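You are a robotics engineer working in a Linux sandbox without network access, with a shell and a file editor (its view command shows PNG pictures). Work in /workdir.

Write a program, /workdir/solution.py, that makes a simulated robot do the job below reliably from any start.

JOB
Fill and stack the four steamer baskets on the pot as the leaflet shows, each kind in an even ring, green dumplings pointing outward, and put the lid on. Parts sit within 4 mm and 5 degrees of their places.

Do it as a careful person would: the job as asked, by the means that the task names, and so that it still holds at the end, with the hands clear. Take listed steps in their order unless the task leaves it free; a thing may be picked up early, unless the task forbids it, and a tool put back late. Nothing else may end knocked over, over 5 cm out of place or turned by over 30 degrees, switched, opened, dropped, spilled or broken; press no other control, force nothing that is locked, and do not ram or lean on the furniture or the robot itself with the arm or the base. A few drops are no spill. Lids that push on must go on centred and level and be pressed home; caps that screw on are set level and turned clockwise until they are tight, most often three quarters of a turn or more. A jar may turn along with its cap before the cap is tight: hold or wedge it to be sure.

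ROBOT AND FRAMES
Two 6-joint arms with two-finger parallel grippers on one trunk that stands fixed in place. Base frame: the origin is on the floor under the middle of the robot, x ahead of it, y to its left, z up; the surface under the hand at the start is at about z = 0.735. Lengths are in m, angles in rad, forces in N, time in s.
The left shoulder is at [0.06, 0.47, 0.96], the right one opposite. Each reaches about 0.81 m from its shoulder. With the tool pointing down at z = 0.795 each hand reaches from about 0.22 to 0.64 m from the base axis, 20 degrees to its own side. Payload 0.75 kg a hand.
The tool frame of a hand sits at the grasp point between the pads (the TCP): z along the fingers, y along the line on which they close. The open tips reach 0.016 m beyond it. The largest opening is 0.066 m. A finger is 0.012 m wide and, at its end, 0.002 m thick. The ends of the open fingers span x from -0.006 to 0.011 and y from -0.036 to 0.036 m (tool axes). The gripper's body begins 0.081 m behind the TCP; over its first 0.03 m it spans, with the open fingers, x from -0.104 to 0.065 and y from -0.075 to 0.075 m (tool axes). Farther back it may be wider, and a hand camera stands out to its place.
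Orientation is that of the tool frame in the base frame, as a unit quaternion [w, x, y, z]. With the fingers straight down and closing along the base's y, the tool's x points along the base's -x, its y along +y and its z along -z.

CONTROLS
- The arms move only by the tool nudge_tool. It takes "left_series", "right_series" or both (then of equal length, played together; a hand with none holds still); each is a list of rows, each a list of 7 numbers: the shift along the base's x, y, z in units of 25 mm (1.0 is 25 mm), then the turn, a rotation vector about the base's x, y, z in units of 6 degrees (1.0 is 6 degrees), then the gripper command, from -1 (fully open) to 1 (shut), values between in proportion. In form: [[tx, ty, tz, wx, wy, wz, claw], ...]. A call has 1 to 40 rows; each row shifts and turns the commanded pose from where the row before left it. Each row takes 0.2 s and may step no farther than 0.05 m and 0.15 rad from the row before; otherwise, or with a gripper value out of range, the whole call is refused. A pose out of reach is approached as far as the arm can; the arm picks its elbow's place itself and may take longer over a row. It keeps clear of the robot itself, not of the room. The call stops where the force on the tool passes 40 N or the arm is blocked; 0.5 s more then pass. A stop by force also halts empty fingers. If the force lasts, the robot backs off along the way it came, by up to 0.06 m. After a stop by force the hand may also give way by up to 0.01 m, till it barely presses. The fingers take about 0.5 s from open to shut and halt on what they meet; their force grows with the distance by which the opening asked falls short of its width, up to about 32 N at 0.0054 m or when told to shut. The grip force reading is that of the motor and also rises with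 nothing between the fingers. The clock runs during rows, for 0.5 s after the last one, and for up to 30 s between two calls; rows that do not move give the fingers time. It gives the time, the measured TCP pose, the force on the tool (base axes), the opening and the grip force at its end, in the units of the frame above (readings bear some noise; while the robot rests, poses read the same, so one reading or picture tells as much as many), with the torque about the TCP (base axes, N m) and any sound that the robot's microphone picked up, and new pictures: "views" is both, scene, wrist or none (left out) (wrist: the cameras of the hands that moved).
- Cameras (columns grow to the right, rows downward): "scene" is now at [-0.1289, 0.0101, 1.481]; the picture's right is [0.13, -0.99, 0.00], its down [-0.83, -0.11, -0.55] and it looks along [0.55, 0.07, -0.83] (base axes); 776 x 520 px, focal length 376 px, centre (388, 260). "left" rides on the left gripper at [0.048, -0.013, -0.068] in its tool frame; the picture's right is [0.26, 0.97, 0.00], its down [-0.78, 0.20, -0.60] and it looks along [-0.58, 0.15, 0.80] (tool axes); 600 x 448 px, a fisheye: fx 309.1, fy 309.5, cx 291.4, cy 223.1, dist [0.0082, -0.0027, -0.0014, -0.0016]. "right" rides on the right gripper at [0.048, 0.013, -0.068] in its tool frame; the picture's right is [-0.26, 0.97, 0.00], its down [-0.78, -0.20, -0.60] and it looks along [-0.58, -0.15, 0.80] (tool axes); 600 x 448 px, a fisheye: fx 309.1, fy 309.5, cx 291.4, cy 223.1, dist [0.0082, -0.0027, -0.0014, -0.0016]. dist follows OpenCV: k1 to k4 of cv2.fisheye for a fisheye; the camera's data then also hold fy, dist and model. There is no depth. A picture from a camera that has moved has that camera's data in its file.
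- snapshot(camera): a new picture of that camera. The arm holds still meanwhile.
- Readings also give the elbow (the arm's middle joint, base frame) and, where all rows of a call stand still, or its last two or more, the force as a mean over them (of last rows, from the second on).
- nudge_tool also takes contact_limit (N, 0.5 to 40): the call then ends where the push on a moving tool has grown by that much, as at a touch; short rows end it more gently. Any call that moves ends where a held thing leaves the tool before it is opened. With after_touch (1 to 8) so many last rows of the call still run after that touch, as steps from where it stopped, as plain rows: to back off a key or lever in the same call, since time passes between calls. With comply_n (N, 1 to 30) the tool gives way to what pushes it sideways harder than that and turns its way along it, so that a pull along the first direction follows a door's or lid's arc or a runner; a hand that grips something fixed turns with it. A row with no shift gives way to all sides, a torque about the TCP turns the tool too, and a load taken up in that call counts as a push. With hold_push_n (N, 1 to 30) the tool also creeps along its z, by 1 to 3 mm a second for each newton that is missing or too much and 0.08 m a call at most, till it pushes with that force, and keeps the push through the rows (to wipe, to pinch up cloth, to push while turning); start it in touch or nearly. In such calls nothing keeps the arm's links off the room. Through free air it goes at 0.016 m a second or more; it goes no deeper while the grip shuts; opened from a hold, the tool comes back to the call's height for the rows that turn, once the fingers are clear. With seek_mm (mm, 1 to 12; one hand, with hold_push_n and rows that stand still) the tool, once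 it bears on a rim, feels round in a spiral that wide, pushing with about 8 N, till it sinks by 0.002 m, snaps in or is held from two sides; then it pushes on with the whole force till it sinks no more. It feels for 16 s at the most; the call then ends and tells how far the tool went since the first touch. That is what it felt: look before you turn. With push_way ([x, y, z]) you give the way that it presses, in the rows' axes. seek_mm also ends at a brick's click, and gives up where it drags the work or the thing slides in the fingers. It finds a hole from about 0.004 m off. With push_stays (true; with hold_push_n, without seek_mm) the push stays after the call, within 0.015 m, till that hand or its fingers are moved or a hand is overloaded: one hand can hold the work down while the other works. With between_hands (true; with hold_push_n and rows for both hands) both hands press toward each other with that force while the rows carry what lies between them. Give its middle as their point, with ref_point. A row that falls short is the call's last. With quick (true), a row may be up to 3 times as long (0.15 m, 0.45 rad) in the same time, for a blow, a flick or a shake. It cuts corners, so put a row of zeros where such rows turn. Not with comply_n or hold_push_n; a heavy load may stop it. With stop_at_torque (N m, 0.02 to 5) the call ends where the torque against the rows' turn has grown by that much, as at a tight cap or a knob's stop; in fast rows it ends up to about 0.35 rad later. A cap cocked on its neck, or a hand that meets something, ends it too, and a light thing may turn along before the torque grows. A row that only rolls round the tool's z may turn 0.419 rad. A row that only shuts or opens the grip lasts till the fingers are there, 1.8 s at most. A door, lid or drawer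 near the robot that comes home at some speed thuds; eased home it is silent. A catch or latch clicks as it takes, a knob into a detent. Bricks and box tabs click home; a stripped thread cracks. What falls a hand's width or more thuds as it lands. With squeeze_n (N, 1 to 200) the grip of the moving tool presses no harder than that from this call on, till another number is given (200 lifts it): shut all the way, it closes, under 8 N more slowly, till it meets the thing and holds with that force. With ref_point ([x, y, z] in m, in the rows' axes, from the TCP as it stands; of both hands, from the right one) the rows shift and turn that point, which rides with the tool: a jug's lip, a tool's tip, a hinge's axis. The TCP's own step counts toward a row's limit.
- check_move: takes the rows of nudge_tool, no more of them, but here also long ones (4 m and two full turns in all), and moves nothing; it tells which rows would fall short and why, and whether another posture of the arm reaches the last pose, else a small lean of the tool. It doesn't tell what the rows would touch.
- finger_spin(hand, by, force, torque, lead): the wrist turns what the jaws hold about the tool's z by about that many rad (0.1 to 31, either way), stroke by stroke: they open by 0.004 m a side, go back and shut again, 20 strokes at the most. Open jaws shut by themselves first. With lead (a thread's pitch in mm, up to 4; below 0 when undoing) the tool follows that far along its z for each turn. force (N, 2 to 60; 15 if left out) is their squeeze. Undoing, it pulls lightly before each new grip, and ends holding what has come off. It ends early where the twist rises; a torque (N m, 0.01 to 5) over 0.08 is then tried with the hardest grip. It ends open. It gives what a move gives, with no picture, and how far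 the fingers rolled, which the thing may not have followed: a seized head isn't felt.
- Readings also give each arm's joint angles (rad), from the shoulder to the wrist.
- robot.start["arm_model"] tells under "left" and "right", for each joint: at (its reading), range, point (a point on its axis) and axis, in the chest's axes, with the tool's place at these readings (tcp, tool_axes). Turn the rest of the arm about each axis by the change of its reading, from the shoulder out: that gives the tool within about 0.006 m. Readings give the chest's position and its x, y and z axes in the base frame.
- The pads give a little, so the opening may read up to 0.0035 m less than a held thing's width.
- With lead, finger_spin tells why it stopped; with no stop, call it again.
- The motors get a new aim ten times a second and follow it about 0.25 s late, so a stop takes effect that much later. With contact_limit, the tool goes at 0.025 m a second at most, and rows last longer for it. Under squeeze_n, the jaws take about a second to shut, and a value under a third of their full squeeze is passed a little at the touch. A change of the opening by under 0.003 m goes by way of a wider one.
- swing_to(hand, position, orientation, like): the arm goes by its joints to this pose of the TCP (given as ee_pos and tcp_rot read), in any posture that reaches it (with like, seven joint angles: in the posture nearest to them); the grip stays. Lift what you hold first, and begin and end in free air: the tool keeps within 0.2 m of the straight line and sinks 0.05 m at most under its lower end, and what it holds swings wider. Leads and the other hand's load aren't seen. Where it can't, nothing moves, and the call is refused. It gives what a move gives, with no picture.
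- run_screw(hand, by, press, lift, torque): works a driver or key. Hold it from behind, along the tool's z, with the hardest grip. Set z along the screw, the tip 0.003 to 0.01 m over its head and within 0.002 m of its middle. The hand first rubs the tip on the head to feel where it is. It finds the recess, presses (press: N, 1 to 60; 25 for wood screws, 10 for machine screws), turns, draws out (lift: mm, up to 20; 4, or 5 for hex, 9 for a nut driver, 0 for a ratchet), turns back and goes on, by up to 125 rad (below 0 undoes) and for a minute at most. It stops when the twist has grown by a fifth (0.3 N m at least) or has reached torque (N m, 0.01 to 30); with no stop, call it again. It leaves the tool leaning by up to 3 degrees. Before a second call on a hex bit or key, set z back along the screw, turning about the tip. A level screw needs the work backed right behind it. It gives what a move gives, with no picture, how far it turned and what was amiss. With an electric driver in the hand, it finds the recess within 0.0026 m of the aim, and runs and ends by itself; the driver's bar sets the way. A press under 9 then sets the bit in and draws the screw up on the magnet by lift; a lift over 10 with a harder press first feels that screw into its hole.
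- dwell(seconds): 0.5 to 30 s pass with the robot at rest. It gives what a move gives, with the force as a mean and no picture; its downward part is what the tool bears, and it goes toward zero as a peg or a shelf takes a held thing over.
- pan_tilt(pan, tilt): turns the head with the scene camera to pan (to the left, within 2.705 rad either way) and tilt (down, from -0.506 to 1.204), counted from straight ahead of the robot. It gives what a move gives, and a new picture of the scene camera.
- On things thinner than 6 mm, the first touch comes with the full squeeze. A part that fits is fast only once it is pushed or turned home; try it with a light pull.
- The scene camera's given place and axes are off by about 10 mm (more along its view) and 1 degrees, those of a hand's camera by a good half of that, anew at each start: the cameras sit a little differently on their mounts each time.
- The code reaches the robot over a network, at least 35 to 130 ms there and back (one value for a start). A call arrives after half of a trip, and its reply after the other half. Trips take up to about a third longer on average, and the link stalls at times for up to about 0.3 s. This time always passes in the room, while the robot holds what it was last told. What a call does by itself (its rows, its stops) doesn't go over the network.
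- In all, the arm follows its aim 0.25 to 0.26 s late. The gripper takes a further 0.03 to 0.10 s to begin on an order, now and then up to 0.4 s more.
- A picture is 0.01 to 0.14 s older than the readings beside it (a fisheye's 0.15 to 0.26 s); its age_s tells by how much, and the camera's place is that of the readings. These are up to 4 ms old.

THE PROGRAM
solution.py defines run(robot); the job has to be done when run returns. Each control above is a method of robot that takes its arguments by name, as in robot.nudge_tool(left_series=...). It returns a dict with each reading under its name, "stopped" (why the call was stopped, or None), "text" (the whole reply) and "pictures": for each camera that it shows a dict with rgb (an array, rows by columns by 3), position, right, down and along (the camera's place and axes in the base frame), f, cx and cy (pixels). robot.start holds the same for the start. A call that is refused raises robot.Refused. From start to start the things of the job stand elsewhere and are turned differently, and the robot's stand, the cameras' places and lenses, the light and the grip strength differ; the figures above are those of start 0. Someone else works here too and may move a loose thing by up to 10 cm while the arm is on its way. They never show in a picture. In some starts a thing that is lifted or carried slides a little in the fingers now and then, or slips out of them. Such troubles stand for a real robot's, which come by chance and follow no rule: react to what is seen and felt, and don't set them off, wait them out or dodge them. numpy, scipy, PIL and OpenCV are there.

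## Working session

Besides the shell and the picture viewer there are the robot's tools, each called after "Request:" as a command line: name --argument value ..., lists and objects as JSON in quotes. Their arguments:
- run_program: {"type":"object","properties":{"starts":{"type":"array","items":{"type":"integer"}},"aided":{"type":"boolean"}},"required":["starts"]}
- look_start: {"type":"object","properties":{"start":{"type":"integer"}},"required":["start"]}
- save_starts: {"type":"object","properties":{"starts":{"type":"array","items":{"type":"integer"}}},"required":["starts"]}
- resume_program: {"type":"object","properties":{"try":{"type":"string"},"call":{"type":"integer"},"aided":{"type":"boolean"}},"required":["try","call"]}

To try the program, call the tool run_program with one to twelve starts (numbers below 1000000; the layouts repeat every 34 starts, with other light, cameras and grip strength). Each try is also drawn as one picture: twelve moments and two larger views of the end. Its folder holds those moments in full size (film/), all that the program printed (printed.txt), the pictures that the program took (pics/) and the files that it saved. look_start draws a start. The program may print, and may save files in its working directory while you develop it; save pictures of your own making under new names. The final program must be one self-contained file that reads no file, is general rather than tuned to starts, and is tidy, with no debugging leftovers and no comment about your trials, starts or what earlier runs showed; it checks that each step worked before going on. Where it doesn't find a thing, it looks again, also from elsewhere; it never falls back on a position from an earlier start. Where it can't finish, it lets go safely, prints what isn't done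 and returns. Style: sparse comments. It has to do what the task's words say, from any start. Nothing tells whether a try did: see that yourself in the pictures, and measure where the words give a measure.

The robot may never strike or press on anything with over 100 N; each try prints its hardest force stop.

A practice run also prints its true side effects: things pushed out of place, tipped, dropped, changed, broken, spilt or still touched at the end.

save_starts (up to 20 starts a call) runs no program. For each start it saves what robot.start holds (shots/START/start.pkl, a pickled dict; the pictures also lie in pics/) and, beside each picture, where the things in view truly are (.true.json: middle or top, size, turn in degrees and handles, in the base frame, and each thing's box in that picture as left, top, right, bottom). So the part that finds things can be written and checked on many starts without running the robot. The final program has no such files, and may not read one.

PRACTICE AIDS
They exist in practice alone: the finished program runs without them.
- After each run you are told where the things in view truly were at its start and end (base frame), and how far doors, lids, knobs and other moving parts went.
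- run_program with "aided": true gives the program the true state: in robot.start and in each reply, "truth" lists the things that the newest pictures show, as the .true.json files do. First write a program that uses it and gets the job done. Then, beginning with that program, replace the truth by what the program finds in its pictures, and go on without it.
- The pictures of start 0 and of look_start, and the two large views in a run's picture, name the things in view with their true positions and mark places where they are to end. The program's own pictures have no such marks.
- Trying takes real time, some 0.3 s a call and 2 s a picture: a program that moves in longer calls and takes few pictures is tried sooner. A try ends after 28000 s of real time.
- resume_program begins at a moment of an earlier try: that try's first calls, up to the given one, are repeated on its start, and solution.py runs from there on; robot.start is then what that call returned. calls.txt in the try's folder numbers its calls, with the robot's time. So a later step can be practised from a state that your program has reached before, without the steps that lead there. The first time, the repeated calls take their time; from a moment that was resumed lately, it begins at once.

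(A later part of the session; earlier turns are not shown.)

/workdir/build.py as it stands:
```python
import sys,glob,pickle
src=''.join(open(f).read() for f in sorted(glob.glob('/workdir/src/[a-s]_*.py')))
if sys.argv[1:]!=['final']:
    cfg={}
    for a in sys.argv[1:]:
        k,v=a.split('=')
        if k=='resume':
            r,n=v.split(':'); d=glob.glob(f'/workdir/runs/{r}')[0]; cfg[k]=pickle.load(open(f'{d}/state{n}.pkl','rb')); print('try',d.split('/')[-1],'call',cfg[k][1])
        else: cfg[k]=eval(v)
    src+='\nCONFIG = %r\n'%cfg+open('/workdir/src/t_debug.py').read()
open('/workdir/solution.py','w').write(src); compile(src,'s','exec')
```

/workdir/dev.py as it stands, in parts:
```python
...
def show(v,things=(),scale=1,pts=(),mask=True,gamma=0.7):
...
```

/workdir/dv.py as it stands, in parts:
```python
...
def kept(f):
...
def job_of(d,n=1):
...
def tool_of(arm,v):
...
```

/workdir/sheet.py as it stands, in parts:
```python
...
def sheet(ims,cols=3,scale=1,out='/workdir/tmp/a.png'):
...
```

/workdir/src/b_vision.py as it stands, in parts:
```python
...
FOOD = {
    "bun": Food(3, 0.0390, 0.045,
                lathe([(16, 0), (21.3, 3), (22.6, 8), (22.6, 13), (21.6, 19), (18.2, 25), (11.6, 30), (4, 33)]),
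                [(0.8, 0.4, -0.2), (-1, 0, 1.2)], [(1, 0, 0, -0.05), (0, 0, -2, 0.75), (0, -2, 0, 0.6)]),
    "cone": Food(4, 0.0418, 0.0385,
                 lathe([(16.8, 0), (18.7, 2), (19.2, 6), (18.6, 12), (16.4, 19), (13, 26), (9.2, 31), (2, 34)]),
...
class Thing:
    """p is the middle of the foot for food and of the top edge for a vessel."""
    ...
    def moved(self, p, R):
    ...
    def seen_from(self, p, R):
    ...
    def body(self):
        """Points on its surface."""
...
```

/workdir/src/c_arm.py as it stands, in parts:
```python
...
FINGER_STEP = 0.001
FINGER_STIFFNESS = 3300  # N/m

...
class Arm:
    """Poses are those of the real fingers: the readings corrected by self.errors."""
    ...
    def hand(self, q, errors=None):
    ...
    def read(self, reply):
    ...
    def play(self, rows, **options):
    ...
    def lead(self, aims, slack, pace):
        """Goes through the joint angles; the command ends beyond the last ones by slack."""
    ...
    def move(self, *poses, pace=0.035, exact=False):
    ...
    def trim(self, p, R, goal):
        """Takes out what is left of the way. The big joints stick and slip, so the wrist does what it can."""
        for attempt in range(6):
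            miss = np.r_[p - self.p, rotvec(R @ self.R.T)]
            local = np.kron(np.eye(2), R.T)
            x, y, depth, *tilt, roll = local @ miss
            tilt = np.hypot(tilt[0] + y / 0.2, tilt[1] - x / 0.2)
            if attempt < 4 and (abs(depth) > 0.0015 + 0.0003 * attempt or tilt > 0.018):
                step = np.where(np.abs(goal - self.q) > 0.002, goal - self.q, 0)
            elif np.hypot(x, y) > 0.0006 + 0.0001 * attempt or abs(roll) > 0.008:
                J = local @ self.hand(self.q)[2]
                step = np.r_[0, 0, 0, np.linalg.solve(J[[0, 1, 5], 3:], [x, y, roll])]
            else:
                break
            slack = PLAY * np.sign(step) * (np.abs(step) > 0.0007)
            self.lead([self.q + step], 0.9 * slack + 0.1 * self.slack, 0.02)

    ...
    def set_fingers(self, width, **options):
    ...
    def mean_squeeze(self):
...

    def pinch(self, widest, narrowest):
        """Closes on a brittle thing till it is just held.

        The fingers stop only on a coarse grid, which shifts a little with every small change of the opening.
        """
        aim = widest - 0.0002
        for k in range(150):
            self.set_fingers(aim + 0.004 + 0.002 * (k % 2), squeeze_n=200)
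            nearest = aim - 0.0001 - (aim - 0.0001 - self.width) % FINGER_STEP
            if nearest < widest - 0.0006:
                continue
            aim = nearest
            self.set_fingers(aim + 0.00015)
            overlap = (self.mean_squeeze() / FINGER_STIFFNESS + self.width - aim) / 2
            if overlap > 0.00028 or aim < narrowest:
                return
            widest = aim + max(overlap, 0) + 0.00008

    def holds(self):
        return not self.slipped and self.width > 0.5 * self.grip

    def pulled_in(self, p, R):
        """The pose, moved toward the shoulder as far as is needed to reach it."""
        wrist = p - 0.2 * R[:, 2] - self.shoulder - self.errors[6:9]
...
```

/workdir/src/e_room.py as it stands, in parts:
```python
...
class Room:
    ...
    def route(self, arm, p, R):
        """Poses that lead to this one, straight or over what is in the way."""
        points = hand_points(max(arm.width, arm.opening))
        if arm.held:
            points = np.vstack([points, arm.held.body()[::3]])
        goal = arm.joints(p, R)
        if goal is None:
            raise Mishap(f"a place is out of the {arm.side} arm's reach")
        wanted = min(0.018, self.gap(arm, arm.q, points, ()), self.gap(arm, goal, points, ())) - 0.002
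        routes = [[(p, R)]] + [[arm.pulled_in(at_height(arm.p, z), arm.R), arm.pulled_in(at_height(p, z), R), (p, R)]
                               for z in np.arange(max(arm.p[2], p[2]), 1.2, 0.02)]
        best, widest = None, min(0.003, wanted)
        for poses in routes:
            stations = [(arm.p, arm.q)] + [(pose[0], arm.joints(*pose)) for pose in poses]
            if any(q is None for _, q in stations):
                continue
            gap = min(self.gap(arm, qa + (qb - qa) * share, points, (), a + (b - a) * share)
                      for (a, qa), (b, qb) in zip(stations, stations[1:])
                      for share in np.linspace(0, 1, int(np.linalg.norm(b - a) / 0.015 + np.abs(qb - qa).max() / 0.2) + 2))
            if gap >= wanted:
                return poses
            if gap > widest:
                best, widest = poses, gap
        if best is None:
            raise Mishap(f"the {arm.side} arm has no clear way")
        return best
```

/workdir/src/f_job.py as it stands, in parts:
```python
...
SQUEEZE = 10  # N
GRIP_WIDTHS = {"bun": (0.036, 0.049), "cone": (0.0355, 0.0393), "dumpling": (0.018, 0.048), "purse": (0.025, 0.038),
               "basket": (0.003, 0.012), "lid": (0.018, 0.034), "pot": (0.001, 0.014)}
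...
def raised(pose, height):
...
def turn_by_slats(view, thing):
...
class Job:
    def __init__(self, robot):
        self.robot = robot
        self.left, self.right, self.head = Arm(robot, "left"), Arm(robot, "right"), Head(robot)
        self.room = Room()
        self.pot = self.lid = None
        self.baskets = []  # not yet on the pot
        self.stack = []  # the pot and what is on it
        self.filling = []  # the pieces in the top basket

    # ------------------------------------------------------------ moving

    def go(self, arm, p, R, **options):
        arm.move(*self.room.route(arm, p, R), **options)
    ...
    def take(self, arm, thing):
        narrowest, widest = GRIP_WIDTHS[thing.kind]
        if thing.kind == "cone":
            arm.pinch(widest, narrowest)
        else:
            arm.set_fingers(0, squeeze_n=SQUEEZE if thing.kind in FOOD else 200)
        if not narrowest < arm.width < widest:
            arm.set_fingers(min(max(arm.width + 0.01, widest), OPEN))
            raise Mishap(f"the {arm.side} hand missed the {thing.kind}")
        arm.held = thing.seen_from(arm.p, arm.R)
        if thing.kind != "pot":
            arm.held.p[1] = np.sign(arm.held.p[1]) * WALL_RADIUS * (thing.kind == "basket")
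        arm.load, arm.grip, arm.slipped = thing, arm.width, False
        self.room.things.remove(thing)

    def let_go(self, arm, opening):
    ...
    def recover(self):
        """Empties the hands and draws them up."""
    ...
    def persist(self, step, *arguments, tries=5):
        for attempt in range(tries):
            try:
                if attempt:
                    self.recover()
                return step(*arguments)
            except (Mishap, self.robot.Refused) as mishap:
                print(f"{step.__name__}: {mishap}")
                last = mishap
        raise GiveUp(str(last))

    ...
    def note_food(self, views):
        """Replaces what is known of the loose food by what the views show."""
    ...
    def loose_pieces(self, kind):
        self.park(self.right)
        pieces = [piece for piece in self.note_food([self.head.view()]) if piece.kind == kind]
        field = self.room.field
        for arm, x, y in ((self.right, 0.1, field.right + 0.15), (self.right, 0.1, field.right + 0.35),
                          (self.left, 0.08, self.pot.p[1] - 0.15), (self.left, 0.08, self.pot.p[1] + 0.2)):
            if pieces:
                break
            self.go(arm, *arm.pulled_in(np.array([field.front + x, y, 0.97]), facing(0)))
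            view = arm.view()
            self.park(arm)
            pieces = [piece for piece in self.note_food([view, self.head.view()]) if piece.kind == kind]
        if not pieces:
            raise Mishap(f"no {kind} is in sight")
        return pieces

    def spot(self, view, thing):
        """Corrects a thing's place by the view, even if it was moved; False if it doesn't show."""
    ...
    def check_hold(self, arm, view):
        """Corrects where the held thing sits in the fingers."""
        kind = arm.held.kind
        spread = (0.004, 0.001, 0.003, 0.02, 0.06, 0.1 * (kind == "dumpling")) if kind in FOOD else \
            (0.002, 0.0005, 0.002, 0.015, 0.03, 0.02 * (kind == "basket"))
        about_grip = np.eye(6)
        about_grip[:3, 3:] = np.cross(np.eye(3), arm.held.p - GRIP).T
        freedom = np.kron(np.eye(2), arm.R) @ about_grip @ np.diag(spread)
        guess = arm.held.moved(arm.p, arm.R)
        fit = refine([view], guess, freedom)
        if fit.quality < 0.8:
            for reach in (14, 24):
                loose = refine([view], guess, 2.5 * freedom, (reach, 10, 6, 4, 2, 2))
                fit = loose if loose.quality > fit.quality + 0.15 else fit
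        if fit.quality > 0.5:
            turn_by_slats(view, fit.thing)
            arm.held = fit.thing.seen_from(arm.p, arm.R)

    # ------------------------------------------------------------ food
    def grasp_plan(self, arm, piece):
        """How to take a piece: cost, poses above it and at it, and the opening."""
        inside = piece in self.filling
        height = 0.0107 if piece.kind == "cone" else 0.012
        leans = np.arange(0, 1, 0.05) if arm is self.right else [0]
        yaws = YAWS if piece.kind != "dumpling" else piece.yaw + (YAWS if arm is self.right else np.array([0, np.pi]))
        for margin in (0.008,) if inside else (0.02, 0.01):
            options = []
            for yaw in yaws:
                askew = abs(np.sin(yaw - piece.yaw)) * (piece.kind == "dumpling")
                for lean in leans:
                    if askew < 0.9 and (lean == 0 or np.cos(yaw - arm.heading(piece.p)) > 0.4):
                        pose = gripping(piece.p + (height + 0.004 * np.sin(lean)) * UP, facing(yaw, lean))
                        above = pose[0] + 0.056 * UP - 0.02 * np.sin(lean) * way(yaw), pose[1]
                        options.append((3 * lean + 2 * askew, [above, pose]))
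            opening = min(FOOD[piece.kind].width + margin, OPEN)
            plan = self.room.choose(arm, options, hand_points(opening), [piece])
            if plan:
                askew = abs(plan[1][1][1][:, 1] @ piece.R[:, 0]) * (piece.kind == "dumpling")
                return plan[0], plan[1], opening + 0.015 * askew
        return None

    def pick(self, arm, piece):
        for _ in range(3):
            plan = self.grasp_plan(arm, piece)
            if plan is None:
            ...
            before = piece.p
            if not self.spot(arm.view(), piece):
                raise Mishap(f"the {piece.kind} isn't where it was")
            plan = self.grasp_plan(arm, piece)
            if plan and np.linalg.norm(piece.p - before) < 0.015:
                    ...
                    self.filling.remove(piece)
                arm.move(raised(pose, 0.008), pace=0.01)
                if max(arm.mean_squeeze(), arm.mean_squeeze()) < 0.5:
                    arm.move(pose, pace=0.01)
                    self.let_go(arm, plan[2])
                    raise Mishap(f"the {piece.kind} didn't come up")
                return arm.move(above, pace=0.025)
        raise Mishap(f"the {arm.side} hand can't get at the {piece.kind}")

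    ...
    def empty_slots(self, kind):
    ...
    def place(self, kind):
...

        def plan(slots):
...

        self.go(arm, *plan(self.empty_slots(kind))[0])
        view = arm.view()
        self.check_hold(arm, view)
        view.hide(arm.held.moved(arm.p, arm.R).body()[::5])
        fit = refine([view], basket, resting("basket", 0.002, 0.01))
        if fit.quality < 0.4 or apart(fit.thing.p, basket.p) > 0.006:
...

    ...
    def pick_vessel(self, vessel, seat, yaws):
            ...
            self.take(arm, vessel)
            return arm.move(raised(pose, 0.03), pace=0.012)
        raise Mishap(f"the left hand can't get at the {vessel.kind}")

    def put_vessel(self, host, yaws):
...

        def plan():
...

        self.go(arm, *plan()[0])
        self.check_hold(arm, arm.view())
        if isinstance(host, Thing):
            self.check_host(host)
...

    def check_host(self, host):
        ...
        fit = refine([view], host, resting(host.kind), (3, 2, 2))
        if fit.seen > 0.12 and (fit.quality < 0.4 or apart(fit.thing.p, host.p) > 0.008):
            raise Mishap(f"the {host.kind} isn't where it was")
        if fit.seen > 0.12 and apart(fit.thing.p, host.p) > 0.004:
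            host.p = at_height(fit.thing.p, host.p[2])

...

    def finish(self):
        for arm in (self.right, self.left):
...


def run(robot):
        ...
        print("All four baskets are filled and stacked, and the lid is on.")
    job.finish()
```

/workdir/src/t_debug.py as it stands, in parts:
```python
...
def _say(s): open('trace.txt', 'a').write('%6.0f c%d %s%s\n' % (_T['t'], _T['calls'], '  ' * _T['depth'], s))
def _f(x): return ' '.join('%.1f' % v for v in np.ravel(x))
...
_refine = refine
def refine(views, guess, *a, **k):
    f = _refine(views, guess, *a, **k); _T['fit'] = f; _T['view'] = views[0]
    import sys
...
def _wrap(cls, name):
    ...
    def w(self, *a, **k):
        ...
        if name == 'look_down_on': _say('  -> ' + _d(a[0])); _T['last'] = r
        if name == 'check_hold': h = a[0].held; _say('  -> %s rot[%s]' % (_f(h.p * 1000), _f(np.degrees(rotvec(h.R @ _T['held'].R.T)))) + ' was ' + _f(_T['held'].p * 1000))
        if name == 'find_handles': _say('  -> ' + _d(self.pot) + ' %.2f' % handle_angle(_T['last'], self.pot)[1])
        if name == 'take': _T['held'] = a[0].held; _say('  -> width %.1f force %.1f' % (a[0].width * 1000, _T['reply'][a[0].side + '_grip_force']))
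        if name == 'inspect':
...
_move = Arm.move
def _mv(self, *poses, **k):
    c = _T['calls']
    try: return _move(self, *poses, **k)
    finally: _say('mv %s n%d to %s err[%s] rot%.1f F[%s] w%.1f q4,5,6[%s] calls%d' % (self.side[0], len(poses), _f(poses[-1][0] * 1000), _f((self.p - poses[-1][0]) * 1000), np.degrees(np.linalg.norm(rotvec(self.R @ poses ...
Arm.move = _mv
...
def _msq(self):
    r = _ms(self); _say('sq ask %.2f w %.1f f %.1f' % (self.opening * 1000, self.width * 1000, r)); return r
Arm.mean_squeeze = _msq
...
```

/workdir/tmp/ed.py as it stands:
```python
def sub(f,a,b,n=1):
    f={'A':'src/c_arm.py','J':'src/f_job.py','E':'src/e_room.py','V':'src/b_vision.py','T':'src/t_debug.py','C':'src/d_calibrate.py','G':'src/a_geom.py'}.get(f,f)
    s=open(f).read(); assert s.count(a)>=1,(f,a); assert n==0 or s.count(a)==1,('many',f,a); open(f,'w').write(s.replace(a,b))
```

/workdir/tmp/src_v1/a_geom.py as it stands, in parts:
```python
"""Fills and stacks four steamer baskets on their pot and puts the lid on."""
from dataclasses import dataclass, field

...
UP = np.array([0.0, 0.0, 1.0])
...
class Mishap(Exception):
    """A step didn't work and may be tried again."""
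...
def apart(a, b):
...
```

```bash
cd /workdir; grep -h -B3 "EXC Mishap(\"the pot isn't" runs/030_start*/trace.txt | cut -c1-150 | head -12; for s in 0 2 13 4 20 24 32; do echo -n "$s: "; for f in runs/030_start$s/dbg/*check_host.pkl; do n=$(basename $f | cut -c1-4 | sed 's/^0*//'); grep -h "fit v$n " runs/030_start$s/trace.txt | sed 's/.*fit v//; s/ t[0-9.]*$//' | tr '\n' ';'; done; echo; done; grep -h -B8 "no clear way" runs/030_start0/trace.txt | cut -c1-170 | head -14;  grep -h -B5 "left hand's way" runs/030_start*/trace.txt | cut -c1-170 | head -7; grep -h -B6 "cone isn't where" runs/030_start0/trace.txt | cut -c1-170 | head -8
```

```text
   203 c109       fit v109 basket q0.81 s0.11 d[-0.1 -0.2 -0.0] t0.8
   203 c109       -> 0.6 76.1 -7.8 rot[0.1 0.0 0.1] was 0.8 76.0 -7.8
   203 c110     fit v110 pot q0.36 s0.16 d[2.8 -2.2 0.0] t0.6
   203 c110     EXC Mishap("the pot isn't where it was")
   203 c110   EXC Mishap("the pot isn't where it was")
0: 48 basket q0.56 s0.17 d[-6.6 3.2 -0.0];75 basket q0.99 s0.25 d[-1.2 -0.0 0.0];113 pot q0.76 s0.14 d[-1.0 -0.1 -0.0];242 basket q0.79 s0.15 d[0.1 2.2 0.0];939 basket q0.82 s0.21 d[1.8 0.8 0.0];1114 basket q0.00 s0.00 d[0.0 0.0 0.0];1279 basket q0.55 s0.24 d[1.5 1.4 0.0];
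2: 45 basket q0.00 s0.00 d[0.0 0.0 0.0];65 basket q1.00 s0.14 d[-3.1 -0.1 0.0];104 pot q0.93 s0.20 d[-0.6 -0.7 -0.0];218 basket q1.00 s0.31 d[-1.5 -0.6 -0.0];867 basket q0.98 s0.37 d[-1.3 -0.8 -0.0];1049 basket q0.00 s0.00 d[0.0 0.0 0.0];1211 basket q0.74 s0.26 d[-1.2 -1.5 0.0];
13: 45 basket q0.00 s0.00 d[0.0 0.0 0.0];72 basket q0.98 s0.28 d[-1.6 -0.8 0.0];110 pot q0.36 s0.16 d[2.8 -2.2 0.0];137 pot q0.92 s0.25 d[0.0 -1.4 -0.0];258 basket q1.00 s0.30 d[-0.9 0.3 0.0];989 basket q0.99 s0.32 d[0.1 -0.7 0.0];1182 basket q0.33 s0.07 d[-3.4 -6.7 -0.0];1352 basket q0.96 s0.32 d[1.0 0.5 0.0];
4: 49 basket q0.00 s0.00 d[0.0 0.0 0.0];70 basket q0.95 s0.22 d[-1.1 -2.1 0.0];107 pot q0.89 s0.13 d[1.6 0.2 0.0];244 basket q0.81 s0.19 d[-0.2 -1.1 -0.0];
20: 47 basket q0.00 s0.00 d[0.0 0.0 0.0];68 basket q0.68 s0.14 d[-4.0 -1.6 -0.0];106 pot q0.93 s0.18 d[0.7 1.5 0.0];224 basket q0.91 s0.31 d[-0.2 -0.5 0.0];
24: 45 basket q1.00 s0.12 d[-1.5 -0.4 -0.0];66 basket q0.88 s0.23 d[-0.6 -0.3 0.0];108 pot q0.85 s0.16 d[-0.7 1.6 -0.0];254 basket q0.00 s0.00 d[0.0 0.0 0.0];
32: 44 basket q0.00 s0.00 d[0.0 0.0 0.0];70 basket q0.93 s0.17 d[-0.7 -1.2 -0.0];111 pot q0.91 s0.23 d[1.7 0.3 0.0];245 basket q0.89 s0.21 d[-1.0 -0.2 0.0];
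  1666 c1167   mv r n1 to 593.0 -276.2 825.1 err[1.5 0.2 -1.5] rot0.4 F[-0 0 -4] w31.6 q4,5,6[-0.0 1.4 -0.7] calls1
  1666 c1167 put_down r
  1669 c1168   mv r n1 to 329.6 -28.3 819.8 err[-0.3 3.1 6.9] rot0.8 F[-4 -7 0] w31.6 q4,5,6[-0.0 1.1 -0.8] calls1
  1671 c1169   mv r n1 to 329.6 -28.3 769.8 err[-0.9 -1.3 -1.0] rot0.3 F[-3 -1 3] w31.6 q4,5,6[-0.0 1.0 -0.8] calls1
  1671 c1169   let_go r 0.048
  1674 c1171   mv r n1 to 329.6 -28.3 819.8 err[0.1 1.0 -1.7] rot0.5 F[0 1 -3] w47.7 q4,5,6[-0.0 1.2 -0.8] calls1
  1679 c1172 mv r n1 to 330.0 -480.0 1100.0 err[3.0 0.4 2.9] rot0.5 F[-0 1 -4] w47.7 q4,5,6[-0.0 1.7 0.0] calls1
  1679 c1172 pick l purse(329.2 -31.2 747.0 y105.1 t0.0)
  1679 c1172   EXC Mishap('the left arm has no clear way')
   265 c145 mv r n1 to 330.0 -480.0 1100.0 err[1.4 4.3 12.1] rot1.5 F[0 0 -2] w60.7 q4,5,6[-0.0 1.7 0.1] calls1
   265 c145 pick l bun(381.7 1.5 747.0 y60.1 t0.0)
   269 c146   mv l n1 to 383.4 2.5 825.0 err[-0.0 2.9 -2.5] rot0.2 F[-7 10 -0] w65.8 q4,5,6[0.0 1.3 1.5] calls1
   269 c147   fit v147 bun q1.00 s1.00 d[-2.9 1.1 0.8] t0.0
   277 c154   mv l n2 to 380.5 3.6 769.8 err[1.0 -0.4 6.2] rot0.5 F[-2 4 -1] w65.8 q4,5,6[0.0 1.2 1.5] calls7
   277 c154   EXC Mishap("something is in the left hand's way")
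--
   854 c602   mv r n1 to 328.7 -28.0 818.2 err[-1.6 -3.6 -2.9] rot0.8 F[4 6 -2] w54.4 q4,5,6[-0.0 1.1 -1.0] calls1
   859 c603 mv r n1 to 330.0 -480.0 1100.0 err[1.5 -0.5 1.1] rot0.3 F[-2 1 -3] w54.4 q4,5,6[-0.0 1.7 0.0] calls1
   859 c603 pick l cone(332.7 -26.1 747.0 y120.0 t0.0)
   863 c604   mv l n3 to 334.6 -26.7 823.7 err[-1.3 0.6 -2.1] rot0.7 F[-4 10 1] w58.0 q4,5,6[-0.0 1.3 0.8] calls1
   863 c605   fit v605 cone q0.01 s1.00 d[-3.4 -3.8 -0.0] t0.0
   863 c605   fit v605 cone q0.00 s1.00 d[0.5 -0.9 0.0] t0.0
   863 c605   EXC Mishap("the cone isn't where it was")
```

```bash
cd /workdir; grep -n "c14[0-9] \|c15[0-9] \|c16[0-4] " runs/030_start2/trace.txt | cut -c1-160; grep -h -B4 -A12 "left hand's way" runs/030_start{20,32,4,24}/trace.txt | cut -c1-170 | head -20; sed -n 147,154p runs/030_start2/calls.txt | cut -c1-300; python3 dv.py 030_start2 1 147 $(grep "c15[5-9] \|c160 " runs/030_start2/trace.txt | grep -o "fit v[0-9]*" | cut -c6- | sort -u | tr '\n' ' ') 163
```

```text
178:   255 c141   mv r n2 to 346.1 -191.5 769.0 err[0.1 0.7 -1.1] rot1.0 F[0 0 -2] w66.0 q4,5,6[0.0 0.7 0.0] calls3
179:   255 c141   take r bun(344.7 -193.0 747.0 y45.0 t0.0)
180:   257 c142     -> width 44.0 force 8.8
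181:   258 c143   mv r n1 to 346.1 -191.5 777.0 err[-0.3 1.1 -0.7] rot0.3 F[-1 -0 -4] w44.0 q4,5,6[0.0 0.8 0.0] calls1
182:   259 c144   sq ask 0.00 w 44.0 f 8.9
183:   260 c145   sq ask 0.00 w 44.0 f 8.9
184:   261 c146   mv r n1 to 346.1 -191.5 825.0 err[0.1 0.9 0.9] rot0.3 F[-0 0 -4] w44.0 q4,5,6[0.0 0.9 -0.0] calls1
185:   261 c146 put_down r
186:   264 c147   mv r n1 to 350.5 21.0 819.0 err[-1.1 -1.4 -0.5] rot0.2 F[-6 -10 -1] w44.0 q4,5,6[0.0 1.3 -0.0] calls1
187:   266 c148   mv r n1 to 350.5 21.0 769.0 err[2.0 3.3 2.5] rot0.6 F[1 2 2] w44.0 q4,5,6[0.0 1.3 -0.0] calls1
188:   266 c148   let_go r 0.060
189:   268 c150   mv r n1 to 350.5 21.0 819.0 err[1.1 1.5 -1.1] rot0.3 F[7 12 -2] w60.1 q4,5,6[0.0 1.4 0.0] calls1
190:   273 c151 mv r n1 to 330.0 -480.0 1100.0 err[2.4 -1.9 3.0] rot0.4 F[-1 0 -3] w60.1 q4,5,6[0.0 1.7 -0.0] calls1
191:   273 c151 pick l bun(352.1 23.5 747.0 y60.1 t0.0)
192:   276 c152   mv l n1 to 353.8 24.5 825.0 err[-0.7 1.1 -5.5] rot0.9 F[-5 7 2] w65.6 q4,5,6[0.0 1.2 1.5] calls1
193:   276 c153   fit v153 bun q0.98 s1.00 d[-0.3 -1.0 0.7] t0.0
194:   279 c155   mv l n2 to 353.5 23.5 769.7 err[-0.2 0.1 0.6] rot0.2 F[-2 4 1] w65.6 q4,5,6[0.0 1.1 1.5] calls2
195:   279 c155   take l bun(351.8 22.5 747.7 y30.0 t0.0)
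196:   282 c156     -> width 43.3 force 8.6
197:   283 c157   mv l n1 to 353.5 23.5 777.7 err[0.6 0.8 -3.5] rot0.5 F[0 -0 -4] w43.3 q4,5,6[0.0 1.1 1.5] calls1
198:   284 c158   sq ask 0.00 w 43.3 f 9.2
199:   285 c159   sq ask 0.00 w 43.3 f 9.1
200:   287 c160   mv l n1 to 353.5 23.5 825.7 err[0.3 0.7 -2.0] rot0.5 F[1 -1 -4] w43.3 q4,5,6[0.0 1.2 1.5] calls1
201:   287 c160 place bun
202:   297 c162   mv l n3 to 404.1 306.0 910.3 err[1.8 -0.2 5.4] rot0.9 F[6 -2 -0] w43.3 q4,5,6[0.0 1.1 -2.7] calls2
203:   297 c163   check_hold l v163
204:   297 c163     fit v163 bun q0.93 s0.70 d[0.7 -0.2 5.5] t0.8
205:   297 c163     -> 3.8 0.0 17.8 rot[-0.1 -0.4 -0.0] was 3.1 0.0 23.3
206:   297 c163   fit v163 basket q0.94 s0.66 d[-0.3 0.1 -0.1] t0.4
   265 c145 pick l bun(381.7 1.5 747.0 y60.1 t0.0)
   269 c146   mv l n1 to 383.4 2.5 825.0 err[-0.0 2.9 -2.5] rot0.2 F[-7 10 -0] w65.8 q4,5,6[0.0 1.3 1.5] calls1
   269 c147   fit v147 bun q1.00 s1.00 d[-2.9 1.1 0.8] t0.0
   277 c154   mv l n2 to 380.5 3.6 769.8 err[1.0 -0.4 6.2] rot0.5 F[-2 4 -1] w65.8 q4,5,6[0.0 1.2 1.5] calls7
   277 c154   EXC Mishap("something is in the left hand's way")
   277 c154 recover 
   280 c156   mv l n1 to 381.6 3.1 826.1 err[0.8 -2.1 -0.3] rot0.2 F[0 -1 -4] w65.8 q4,5,6[0.0 1.3 1.5] calls1
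   286 c158   mv l n1 to 330.0 510.0 1100.0 err[2.4 -1.1 6.1] rot1.0 F[-1 -0 -3] w65.8 q4,5,6[0.1 1.7 -0.1] calls1
   286 c158 inspect bun
   286 c158   look_down_on basket(415.2 359.5 870.0 y-88.5 t0.6) [24]
   288 c159     mv l n1 to 397.8 369.5 960.0 err[0.4 -1.0 4.0] rot0.7 F[-3 1 -1] w65.8 q4,5,6[0.0 1.2 -0.2] calls1
   288 c160     fit v160 basket q0.90 s0.84 d[1.4 -0.4 -0.2] t0.4
   288 c160     -> basket(416.6 359.0 869.8 y-88.5 t0.4)
   288 c160   -> 0.6 0.4 0.3 -0.1
   288 c161 note_food [v161]
   288 c161   -> bun2 cone4 dumpling4 purse4
   288 c161 pick l bun(381.9 0.7 747.0 y0.0 t0.0)
--
   800 c522   mv l n3 to 387.9 2.1 823.7 err[2.9 -1.6 0.2] rot0.4 F[-6 9 2] w58.8 q4,5,6[0.0 1.4 -0.1] calls1
   800 c523   fit v523 cone q0.48 s1.00 d[-7.8 -1.8 0.1] t0.0
147 263.9 s nudge_tool
148 265.6 s nudge_tool
149 267.1 s nudge_tool
150 268.2 s nudge_tool
151 272.9 s nudge_tool
152 276.0 s nudge_tool
153 276.1 s snapshot
154 278.4 s nudge_tool
```

View /workdir/tmp/a.png

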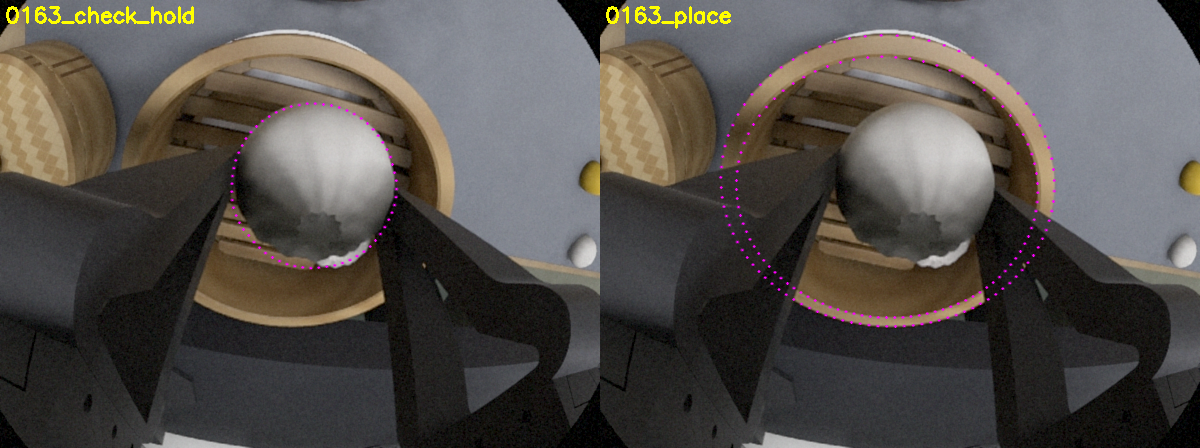

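```bash
cd /workdir; cp -r src tmp/src_030; cat > tmp/e5.py <<'E'
import re,sys; sys.path.insert(0,'tmp')
from ed import sub
s=open('src/c_arm.py').read()
a=s.index('    def pinch('); b=s.index('    def holds(')
s=s[:a]+'''    def pinch(self, widest, narrowest):
        """Closes on a brittle thing till it is just held; False if it isn't met.

        The fingers stop only on a coarse grid, which shifts a little with every small change of the opening.
        """
        self.lead([self.q], np.zeros(6), 0.01)  # a command beyond the joints would let them creep
        free, misses = widest, 0
        for k in range(200):
            self.set_fingers(free + 0.004 + 0.002 * (k % 2), squeeze_n=200)
            step = 0.00008 + (free - 0.00008 - self.width) % FINGER_STEP
            if step > 0.00034 + 0.00002 * max(misses - 6, 0):
                misses += 1
                continue
            free, misses = free - step, 0
            self.set_fingers(free + 0.00015)
            first = self.mean_squeeze()
            if first > 0.3 and first + self.mean_squeeze() > 2 * LIGHT_HOLD:
                return True
            if free < narrowest:
                break
        return False

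'''+s[b:]
open('src/c_arm.py','w').write(s)
sub('A','FINGER_STIFFNESS = 3300  # N/m','LIGHT_HOLD = 0.45  # N')
sub('A','for attempt in range(6):','for attempt in range(8):')
sub('A','if attempt < 4 and (abs(depth) > 0.0015 + 0.0003 * attempt or tilt > 0.018):','if attempt < 6 and (abs(depth) > 0.0015 + 0.0003 * attempt or tilt > 0.016 + 0.002 * attempt):')
sub('J','"cone": (0.0355, 0.0393)','"cone": (0.0366, 0.0387)')
sub('J','''            arm.pinch(widest, narrowest)
        else:
            arm.set_fingers(0, squeeze_n=SQUEEZE if thing.kind in FOOD else 200)
        if not narrowest < arm.width < widest:
''','''            caught = arm.pinch(widest, narrowest)
            self.cone_height[arm] -= 0.001 * (not caught)
        else:
            arm.set_fingers(0, squeeze_n=SQUEEZE if thing.kind in FOOD else 200)
            caught = narrowest < arm.width < widest
        if not caught:
''')
sub('J','''        self.filling = []  # the pieces in the top basket
''','''        self.filling = []  # the pieces in the top basket
        self.phantoms = []  # pieces that a close look didn't bear out
        self.cone_height = {self.left: 0.0097, self.right: 0.0097}  # of the grip over a cone's foot
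        self.troubles = (Mishap, robot.Refused, ValueError, IndexError)
''')
sub('J','height = 0.0107 if piece.kind == "cone" else 0.012','height = max(self.cone_height[arm], 0.007) if piece.kind == "cone" else 0.012')
sub('J','except (Mishap, self.robot.Refused) as mishap:','except self.troubles as mishap:')
sub('J','''                arm.move(raised(pose, 0.008), pace=0.01)
                if max(arm.mean_squeeze(), arm.mean_squeeze()) < 0.5:
                    arm.move(pose, pace=0.01)
                    self.let_go(arm, plan[2])
                    raise Mishap(f"the {piece.kind} didn't come up")
                return arm.move(above, pace=0.025)
''','''                arm.move(raised(pose, 0.012), pace=0.006)
                arm.move(above, pace=0.025)
                return self.check_load(arm)
''')
sub('J','''            if not self.spot(arm.view(), piece):
                raise''','''            if not self.spot(arm.view(), piece):
                self.phantoms.append(piece)
                raise''')
sub('J','''        """Corrects where the held thing sits in the fingers."""''','''        """Corrects where the held thing sits in the fingers; False if it doesn't show clearly."""''')
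sub('J','''            for reach in (14, 24):
                loose = refine([view], guess, 2.5 * freedom, (reach, 10, 6, 4, 2, 2))
                fit = loose if loose.quality > fit.quality + 0.15 else fit
        if fit.quality > 0.5:
            turn_by_slats(view, fit.thing)
            arm.held = fit.thing.seen_from(arm.p, arm.R)
''','''            slid = [Thing(kind, guess.p - slide * UP, guess.R) for slide in np.arange(0, 0.013 if kind in FOOD else 0.025, 0.004)]
            loose = max((refine([view], thing, scale * freedom, (reach, 8, 5, 3, 2, 2))
                         for thing in slid for scale, reach in ((1, 10), (2.5, 20))), key=lambda fit: fit.quality)
            fit = loose if loose.quality > fit.quality + 0.15 else fit
        if fit.quality > 0.5:
            turn_by_slats(view, fit.thing)
            arm.held = fit.thing.seen_from(arm.p, arm.R)
        return fit.quality > 0.5

    def check_load(self, arm):
        """Makes sure that the thing is still in the hand."""
        if not arm.holds() or arm.mean_squeeze() < LIGHT_HOLD and not self.check_hold(arm, arm.view()):
            arm.slipped = True
            raise Mishap(f"the {arm.held.kind} has left the {arm.side} hand")
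''')
sub('J','''        self.go(arm, *plan(self.empty_slots(kind))[0])
        view = arm.view()
        self.check_hold(arm, view)
''','''        self.go(arm, *plan(self.empty_slots(kind))[0])
        view = arm.view()
        if not self.check_hold(arm, view):
            self.check_load(arm)
''')
sub('J','''        pieces = [piece for piece in self.note_food([self.head.view()]) if piece.kind == kind]
        field = self.room.field
''','''        field = self.room.field

        def shown(*views):
            return [piece for piece in self.note_food([*views, self.head.view()]) if piece.kind == kind and
                    all(apart(piece.p, other.p) > 0.01 for other in self.phantoms if other.kind == kind)]

        pieces = shown()
''')
sub('J','''            pieces = [piece for piece in self.note_food([view, self.head.view()]) if piece.kind == kind]
        if not pieces:
''','''            pieces = shown(view)
        if not pieces:
            self.phantoms = []
''')
sub('J','''            return arm.move(raised(pose, 0.03), pace=0.012)
''','''            firm = arm.held.p[2]
            arm.move(raised(pose, 0.012), arm.pulled_in(*raised(pose, 0.04)), pace=0.012)
            self.check_hold(arm, arm.view())
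            if arm.held.p[2] > firm + 0.008:
                raise Mishap(f"the {vessel.kind} has slid in the fingers")
            return self.check_load(arm)
''')
sub('J','''        self.go(arm, *plan()[0])
        self.check_hold(arm, arm.view())
''','''        self.go(arm, *arm.pulled_in(*raised(plan()[0], 0.018)))
        self.check_hold(arm, arm.view())
''')
sub('J','if fit.seen > 0.12 and (fit.quality < 0.4 or apart(fit.thing.p, host.p) > 0.008):','if fit.seen > 0.15 and (fit.quality < 0.3 or apart(fit.thing.p, host.p) > 0.009):')
sub('J','if fit.seen > 0.12 and apart(fit.thing.p, host.p) > 0.004:','if fit.seen > 0.15 and fit.quality > 0.7 and apart(fit.thing.p, host.p) > 0.004:')
sub('E','''            points = np.vstack([points, arm.held.body()[::3]])
''','''            body = arm.held.body()[::3]
            points = np.vstack([points, body, body + (0.006 if arm.held.kind in FOOD else 0.016) * UP])  # it may slide
''')
s=open('src/f_job.py').read(); a=s.index('    def finish(')
s=s[:a]+'''    def withdraw(self):
        """Leaves the hands empty and clear, whatever has happened."""
        for _ in range(3):
            with suppress(*self.troubles):
                return self.recover()
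        for arm in (self.left, self.right):
            if arm.held:
                with suppress(*self.troubles):
                    arm.play([(0, 0, -0.4, 0, 0, 0)] * 40, contact_limit=10)
                with suppress(*self.troubles):
                    self.let_go(arm, arm.width + 0.016)
            with suppress(*self.troubles):
                arm.play([(0, 0, 0.8, 0, 0, 0)] * 5)


def run(robot):
    job = Job(robot)
    steps = list(job.steps())
    for done, (_, step) in enumerate(steps):
        try:
            step()
        except Exception as reason:
            print(f"Stopped ({reason}). Not done: " + ", ".join(name for name, _ in steps[done:]))
            break
    else:
        print("All four baskets are filled and stacked, and the lid is on.")
    job.withdraw()
'''
open('src/f_job.py','w').write(s)
sub('G','from dataclasses','from contextlib import suppress\nfrom dataclasses')
sub('T','job.finish()','job.withdraw()')
sub('T',"""_say('sq ask %.2f w %.1f f %.1f' % (self.opening * 1000, self.width * 1000, r))""","""_say('sq ask %.2f w %.1f f %.1f z %.1f' % (self.opening * 1000, self.width * 1000, r, self.p[2] * 1000))""")
sub('T',"""def _mv(self, *poses, **k):
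    c = _T['calls']
""","""_lead = Arm.lead
def _ld(self, *a):
    try: _lead(self, *a)
    finally: _T.setdefault('zs', []).append(self.p[2])
Arm.lead = _ld
def _mv(self, *poses, **k):
    c = _T['calls']; _T['zs'] = []
""")
sub('T',"calls%d' % (self.side","calls%d %s' % (self.side")
sub('T',"_T['calls'] - c))","_T['calls'] - c, _f((np.array(_T['zs']) - poses[-1][0][2]) * 1000) if len(_T['zs']) > 3 else ''))")
sub('T',"if name == 'take': _T['held'] = a[0].held;","if name == 'take': _T['held'] = a[0].held; _T['hold' + a[0].side] = a[0].held;")
sub('T',"if name == 'check_hold': h = a[0].held;","if name == 'check_hold': h = a[0].held; _T['held'] = _T.get('hold' + a[0].side, h);")
sub('T',"""    f = _refine(views, guess, *a, **k); _T['fit'] = f""","""    f = _refine(views, guess, *a, **k); _T['fit'] = f""")
E
python3 tmp/e5.py; python3 build.py; cat dev.py | head -30; cat > tmp/ch.py <<'E'
import sys; sys.path.insert(0,'/workdir')
from dv import *
import time
for d in sorted(glob.glob('/workdir/runs/030_start*')):
    job=job_of(d,1); arm=job.left; out=[]
    for f in sorted(glob.glob(d+'/dbg/*check_hold.pkl')):
        v,T=kept(f)
        if T[0].kind in FOOD: continue
        arm.p,arm.R=tool_of(arm,v); arm.held=h0=T[0].seen_from(arm.p,arm.R); t=time.time(); ok=job.check_hold(arm,v)
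        out.append('%s%s %s %s%s'%(f[-19:-15],T[0].kind[0],'ok' if ok else 'NO',((arm.held.p-h0.p)*1000).round().astype(int),' %.1fs'%(time.time()-t) if time.time()-t>0.3 else ''))
    print(d[-7:],' | '.join(out))
E
python3 tmp/ch.py
```

```text
import pickle,sys,types,glob,time
import numpy as np, cv2
from sheet import sheet,lab
np.set_printoptions(precision=4, suppress=True, linewidth=200)
_src=''.join(open(f).read() for f in sorted(glob.glob('/workdir/src/[a-s]_*.py')))
S=types.ModuleType('S'); sys.modules['S']=S; exec(compile(_src,'S','exec'),S.__dict__)
globals().update({k:v for k,v in S.__dict__.items() if not k.startswith('__')})
STARTS=(0,4,9,16,20,24,27)
def load(s,run='010'):
    D=pickle.load(open(f'/workdir/runs/{run}_start{s}/log.pkl','rb')); r=types.SimpleNamespace(start=D['start'])
    return {a:S.Arm(r,a) for a in ('left','right')},[l for l in D['log'] if 'pic' in l]
def show(v,things=(),scale=1,pts=(),mask=True,gamma=0.7):
    im=(255*(v.rgb[:,:,::-1]/255.)**gamma).astype(np.uint8)
    if mask: im[v.hidden>0.5,0]=120
    im=cv2.resize(im,None,fx=scale,fy=scale,interpolation=cv2.INTER_CUBIC)
    for i,P in enumerate([v.project(t.outline(v.eye,True)[0]) for t in things]+list(pts)):
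        c=[(255,0,255),(255,255,0),(0,0,255),(0,255,0)][i%4]
        for p in P:
            if np.all(np.abs(p)<3000): cv2.circle(im,(int(round(((p[0]+.5)*scale-.5)*4)),int(round(((p[1]+.5)*scale-.5)*4))),3,c,-1,cv2.LINE_AA,2)
    return im
NAME={'frozen white bun':'bun','frozen yellow corn cone':'cone','frozen green dumpling':'dumpling','frozen pink rice purse':'purse','bamboo steamer basket':'basket','steamer pot':'pot'}
def truths(L):
    out=[]
    for l in L:
        for t in l.get('truth') or []:
            k=NAME.get(t['name'],'lid' if 'lid' in t['name'] else t['name']); c=t.get('centre') or t.get('top')
            p=np.array([c[0],c[1],t['foot_top_z'][0 if k in S.FOOD else 1]])
            if not any(u.kind==k and S.apart(u.p,p)<0.005 for u in out): out.append(S.Thing(k,p,S.turn(np.radians(t.get('yaw',0))*S.UP))); out[-1].raw=t
    return out
def calibrated(s,run='010',verbose=False):
_start0 0047b ok [8 1 1] | 0074l ok [-1  0 -1] | 0112b ok [-3  0  0] | 0241b ok [-3  0  0] | 0938b ok [-2  0  0] | 1092l ok [0 0 0] | 1113b ok [-3  0  0] | 1278l ok [1 0 0]
start13 0044b ok [ 0  0 -1] | 0071l ok [0 0 0] | 0109b ok [0 0 0] | 0115b ok [0 0 0] | 0136b ok [-1  0 -1] | 0257b ok [3 0 1] | 0988b ok [4 0 1] | 1160l ok [-1 -1  3] | 1181b ok [5 0 1] | 1351l ok [0 0 0]
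_start2 0044b ok [2 0 0] | 0064l ok [-1 -1  3] | 0103b ok [1 0 0] | 0217b ok [0 0 0] | 0866b ok [5 0 0] | 1025l ok [-1  0  0] | 1048b ok [3 0 1] | 1210l ok [0 0 0]
start20 0046b ok [3 0 0] | 0067l ok [-1 -1  1] | 0105b ok [0 0 1] | 0223b ok [1 0 0]
start24 0044b ok [3 0 1] | 0065l ok [0 0 0] | 0107b ok [1 0 0] | 0253b ok [-2  0 -1]
start32 0043b ok [0 0 0] | 0069l ok [0 0 0] | 0110b ok [0 0 0] | 0244b ok [0 0 0]
_start4 0048b ok [-1  0  0] | 0069l ok [0 0 1] | 0106b ok [0 0 1] | 0243b ok [0 0 1]
_start9 0043b ok [-1  0 17]
```

```bash
cd /workdir; cat > tmp/ch2.py <<'E'
import sys; sys.path.insert(0,'/workdir')
from dv import *
ims=[]
for r,n in (('0',47),('9',43),('13',115),('32',110),('4',243),('2',1048)):
    d='/workdir/runs/030_start'+r; job=job_of(d,1); arm=job.left
    v,T=kept(d+'/dbg/%04d_check_hold.pkl'%n)
    arm.p,arm.R=tool_of(arm,v); arm.held=h0=T[0].seen_from(arm.p,arm.R); ok=job.check_hold(arm,v); t=arm.held.moved(arm.p,arm.R)
    f=refine([v],t,np.full(6,1e-5),(2,)); f0=refine([v],T[0],np.full(6,1e-5),(2,))
    ims.append(lab(show(v,[T[0],t],1,mask=False),'%s q%.2f>%.2f s%.2f'%(r,f0.quality,f.quality,f.seen)))
sheet(ims,3)
E
python3 tmp/ch2.py
```

```text
(no output)
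```

View /workdir/tmp/a.png

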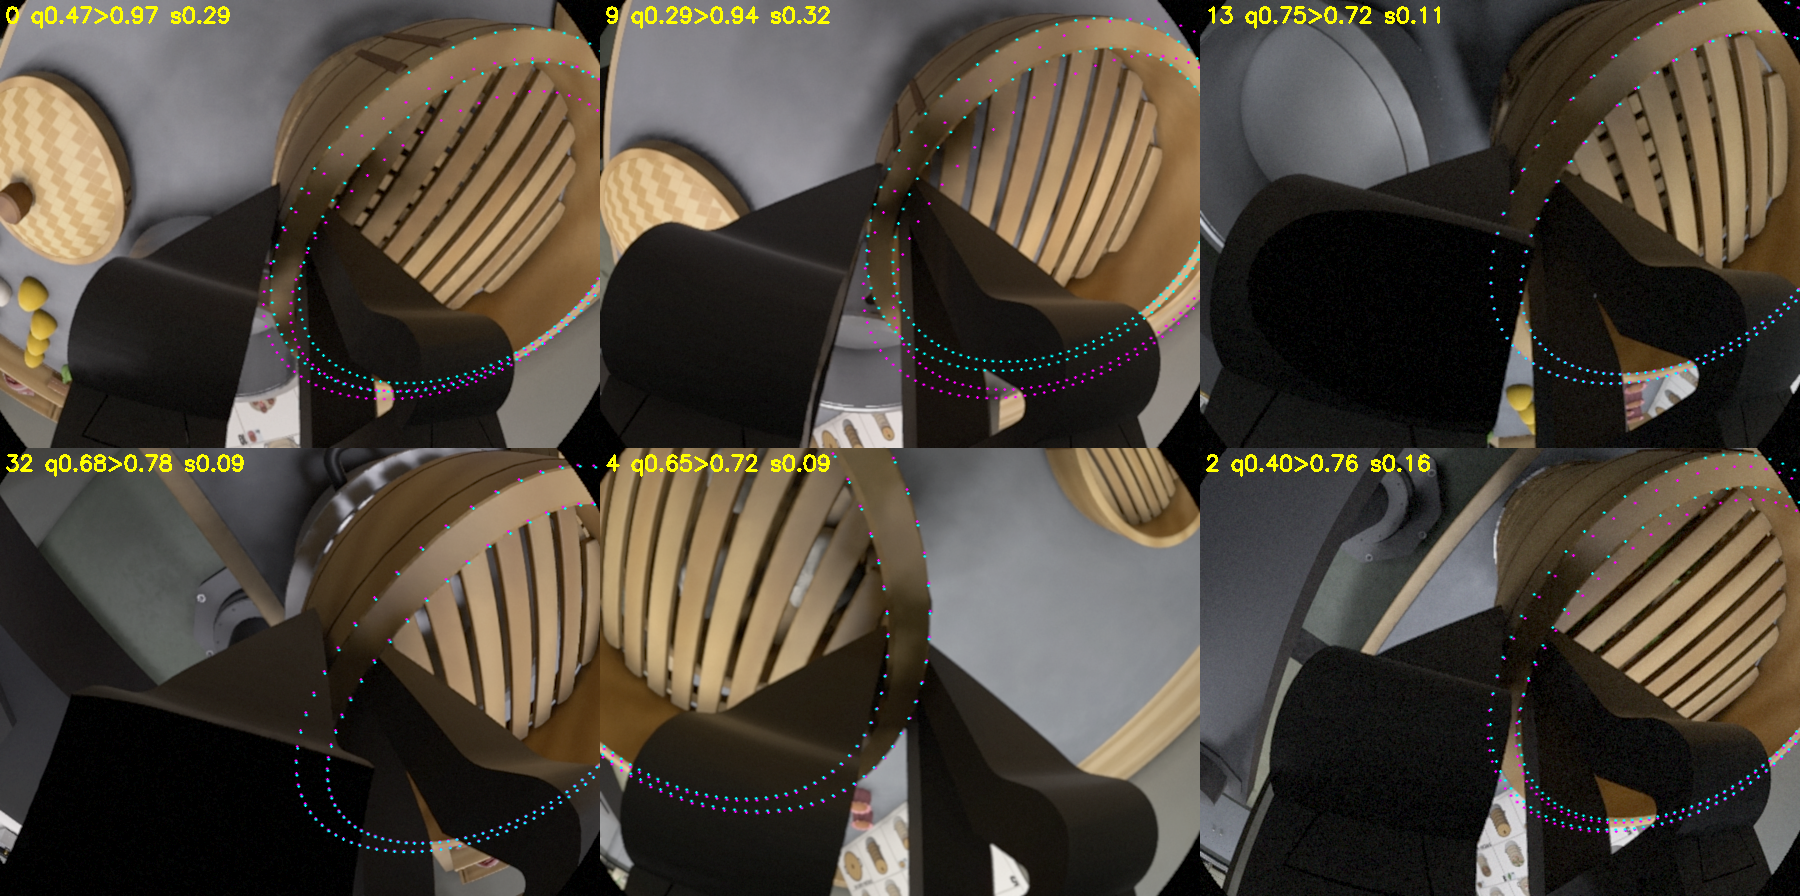

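```bash
cd /workdir; python3 build.py
```

```text
(no output)
```

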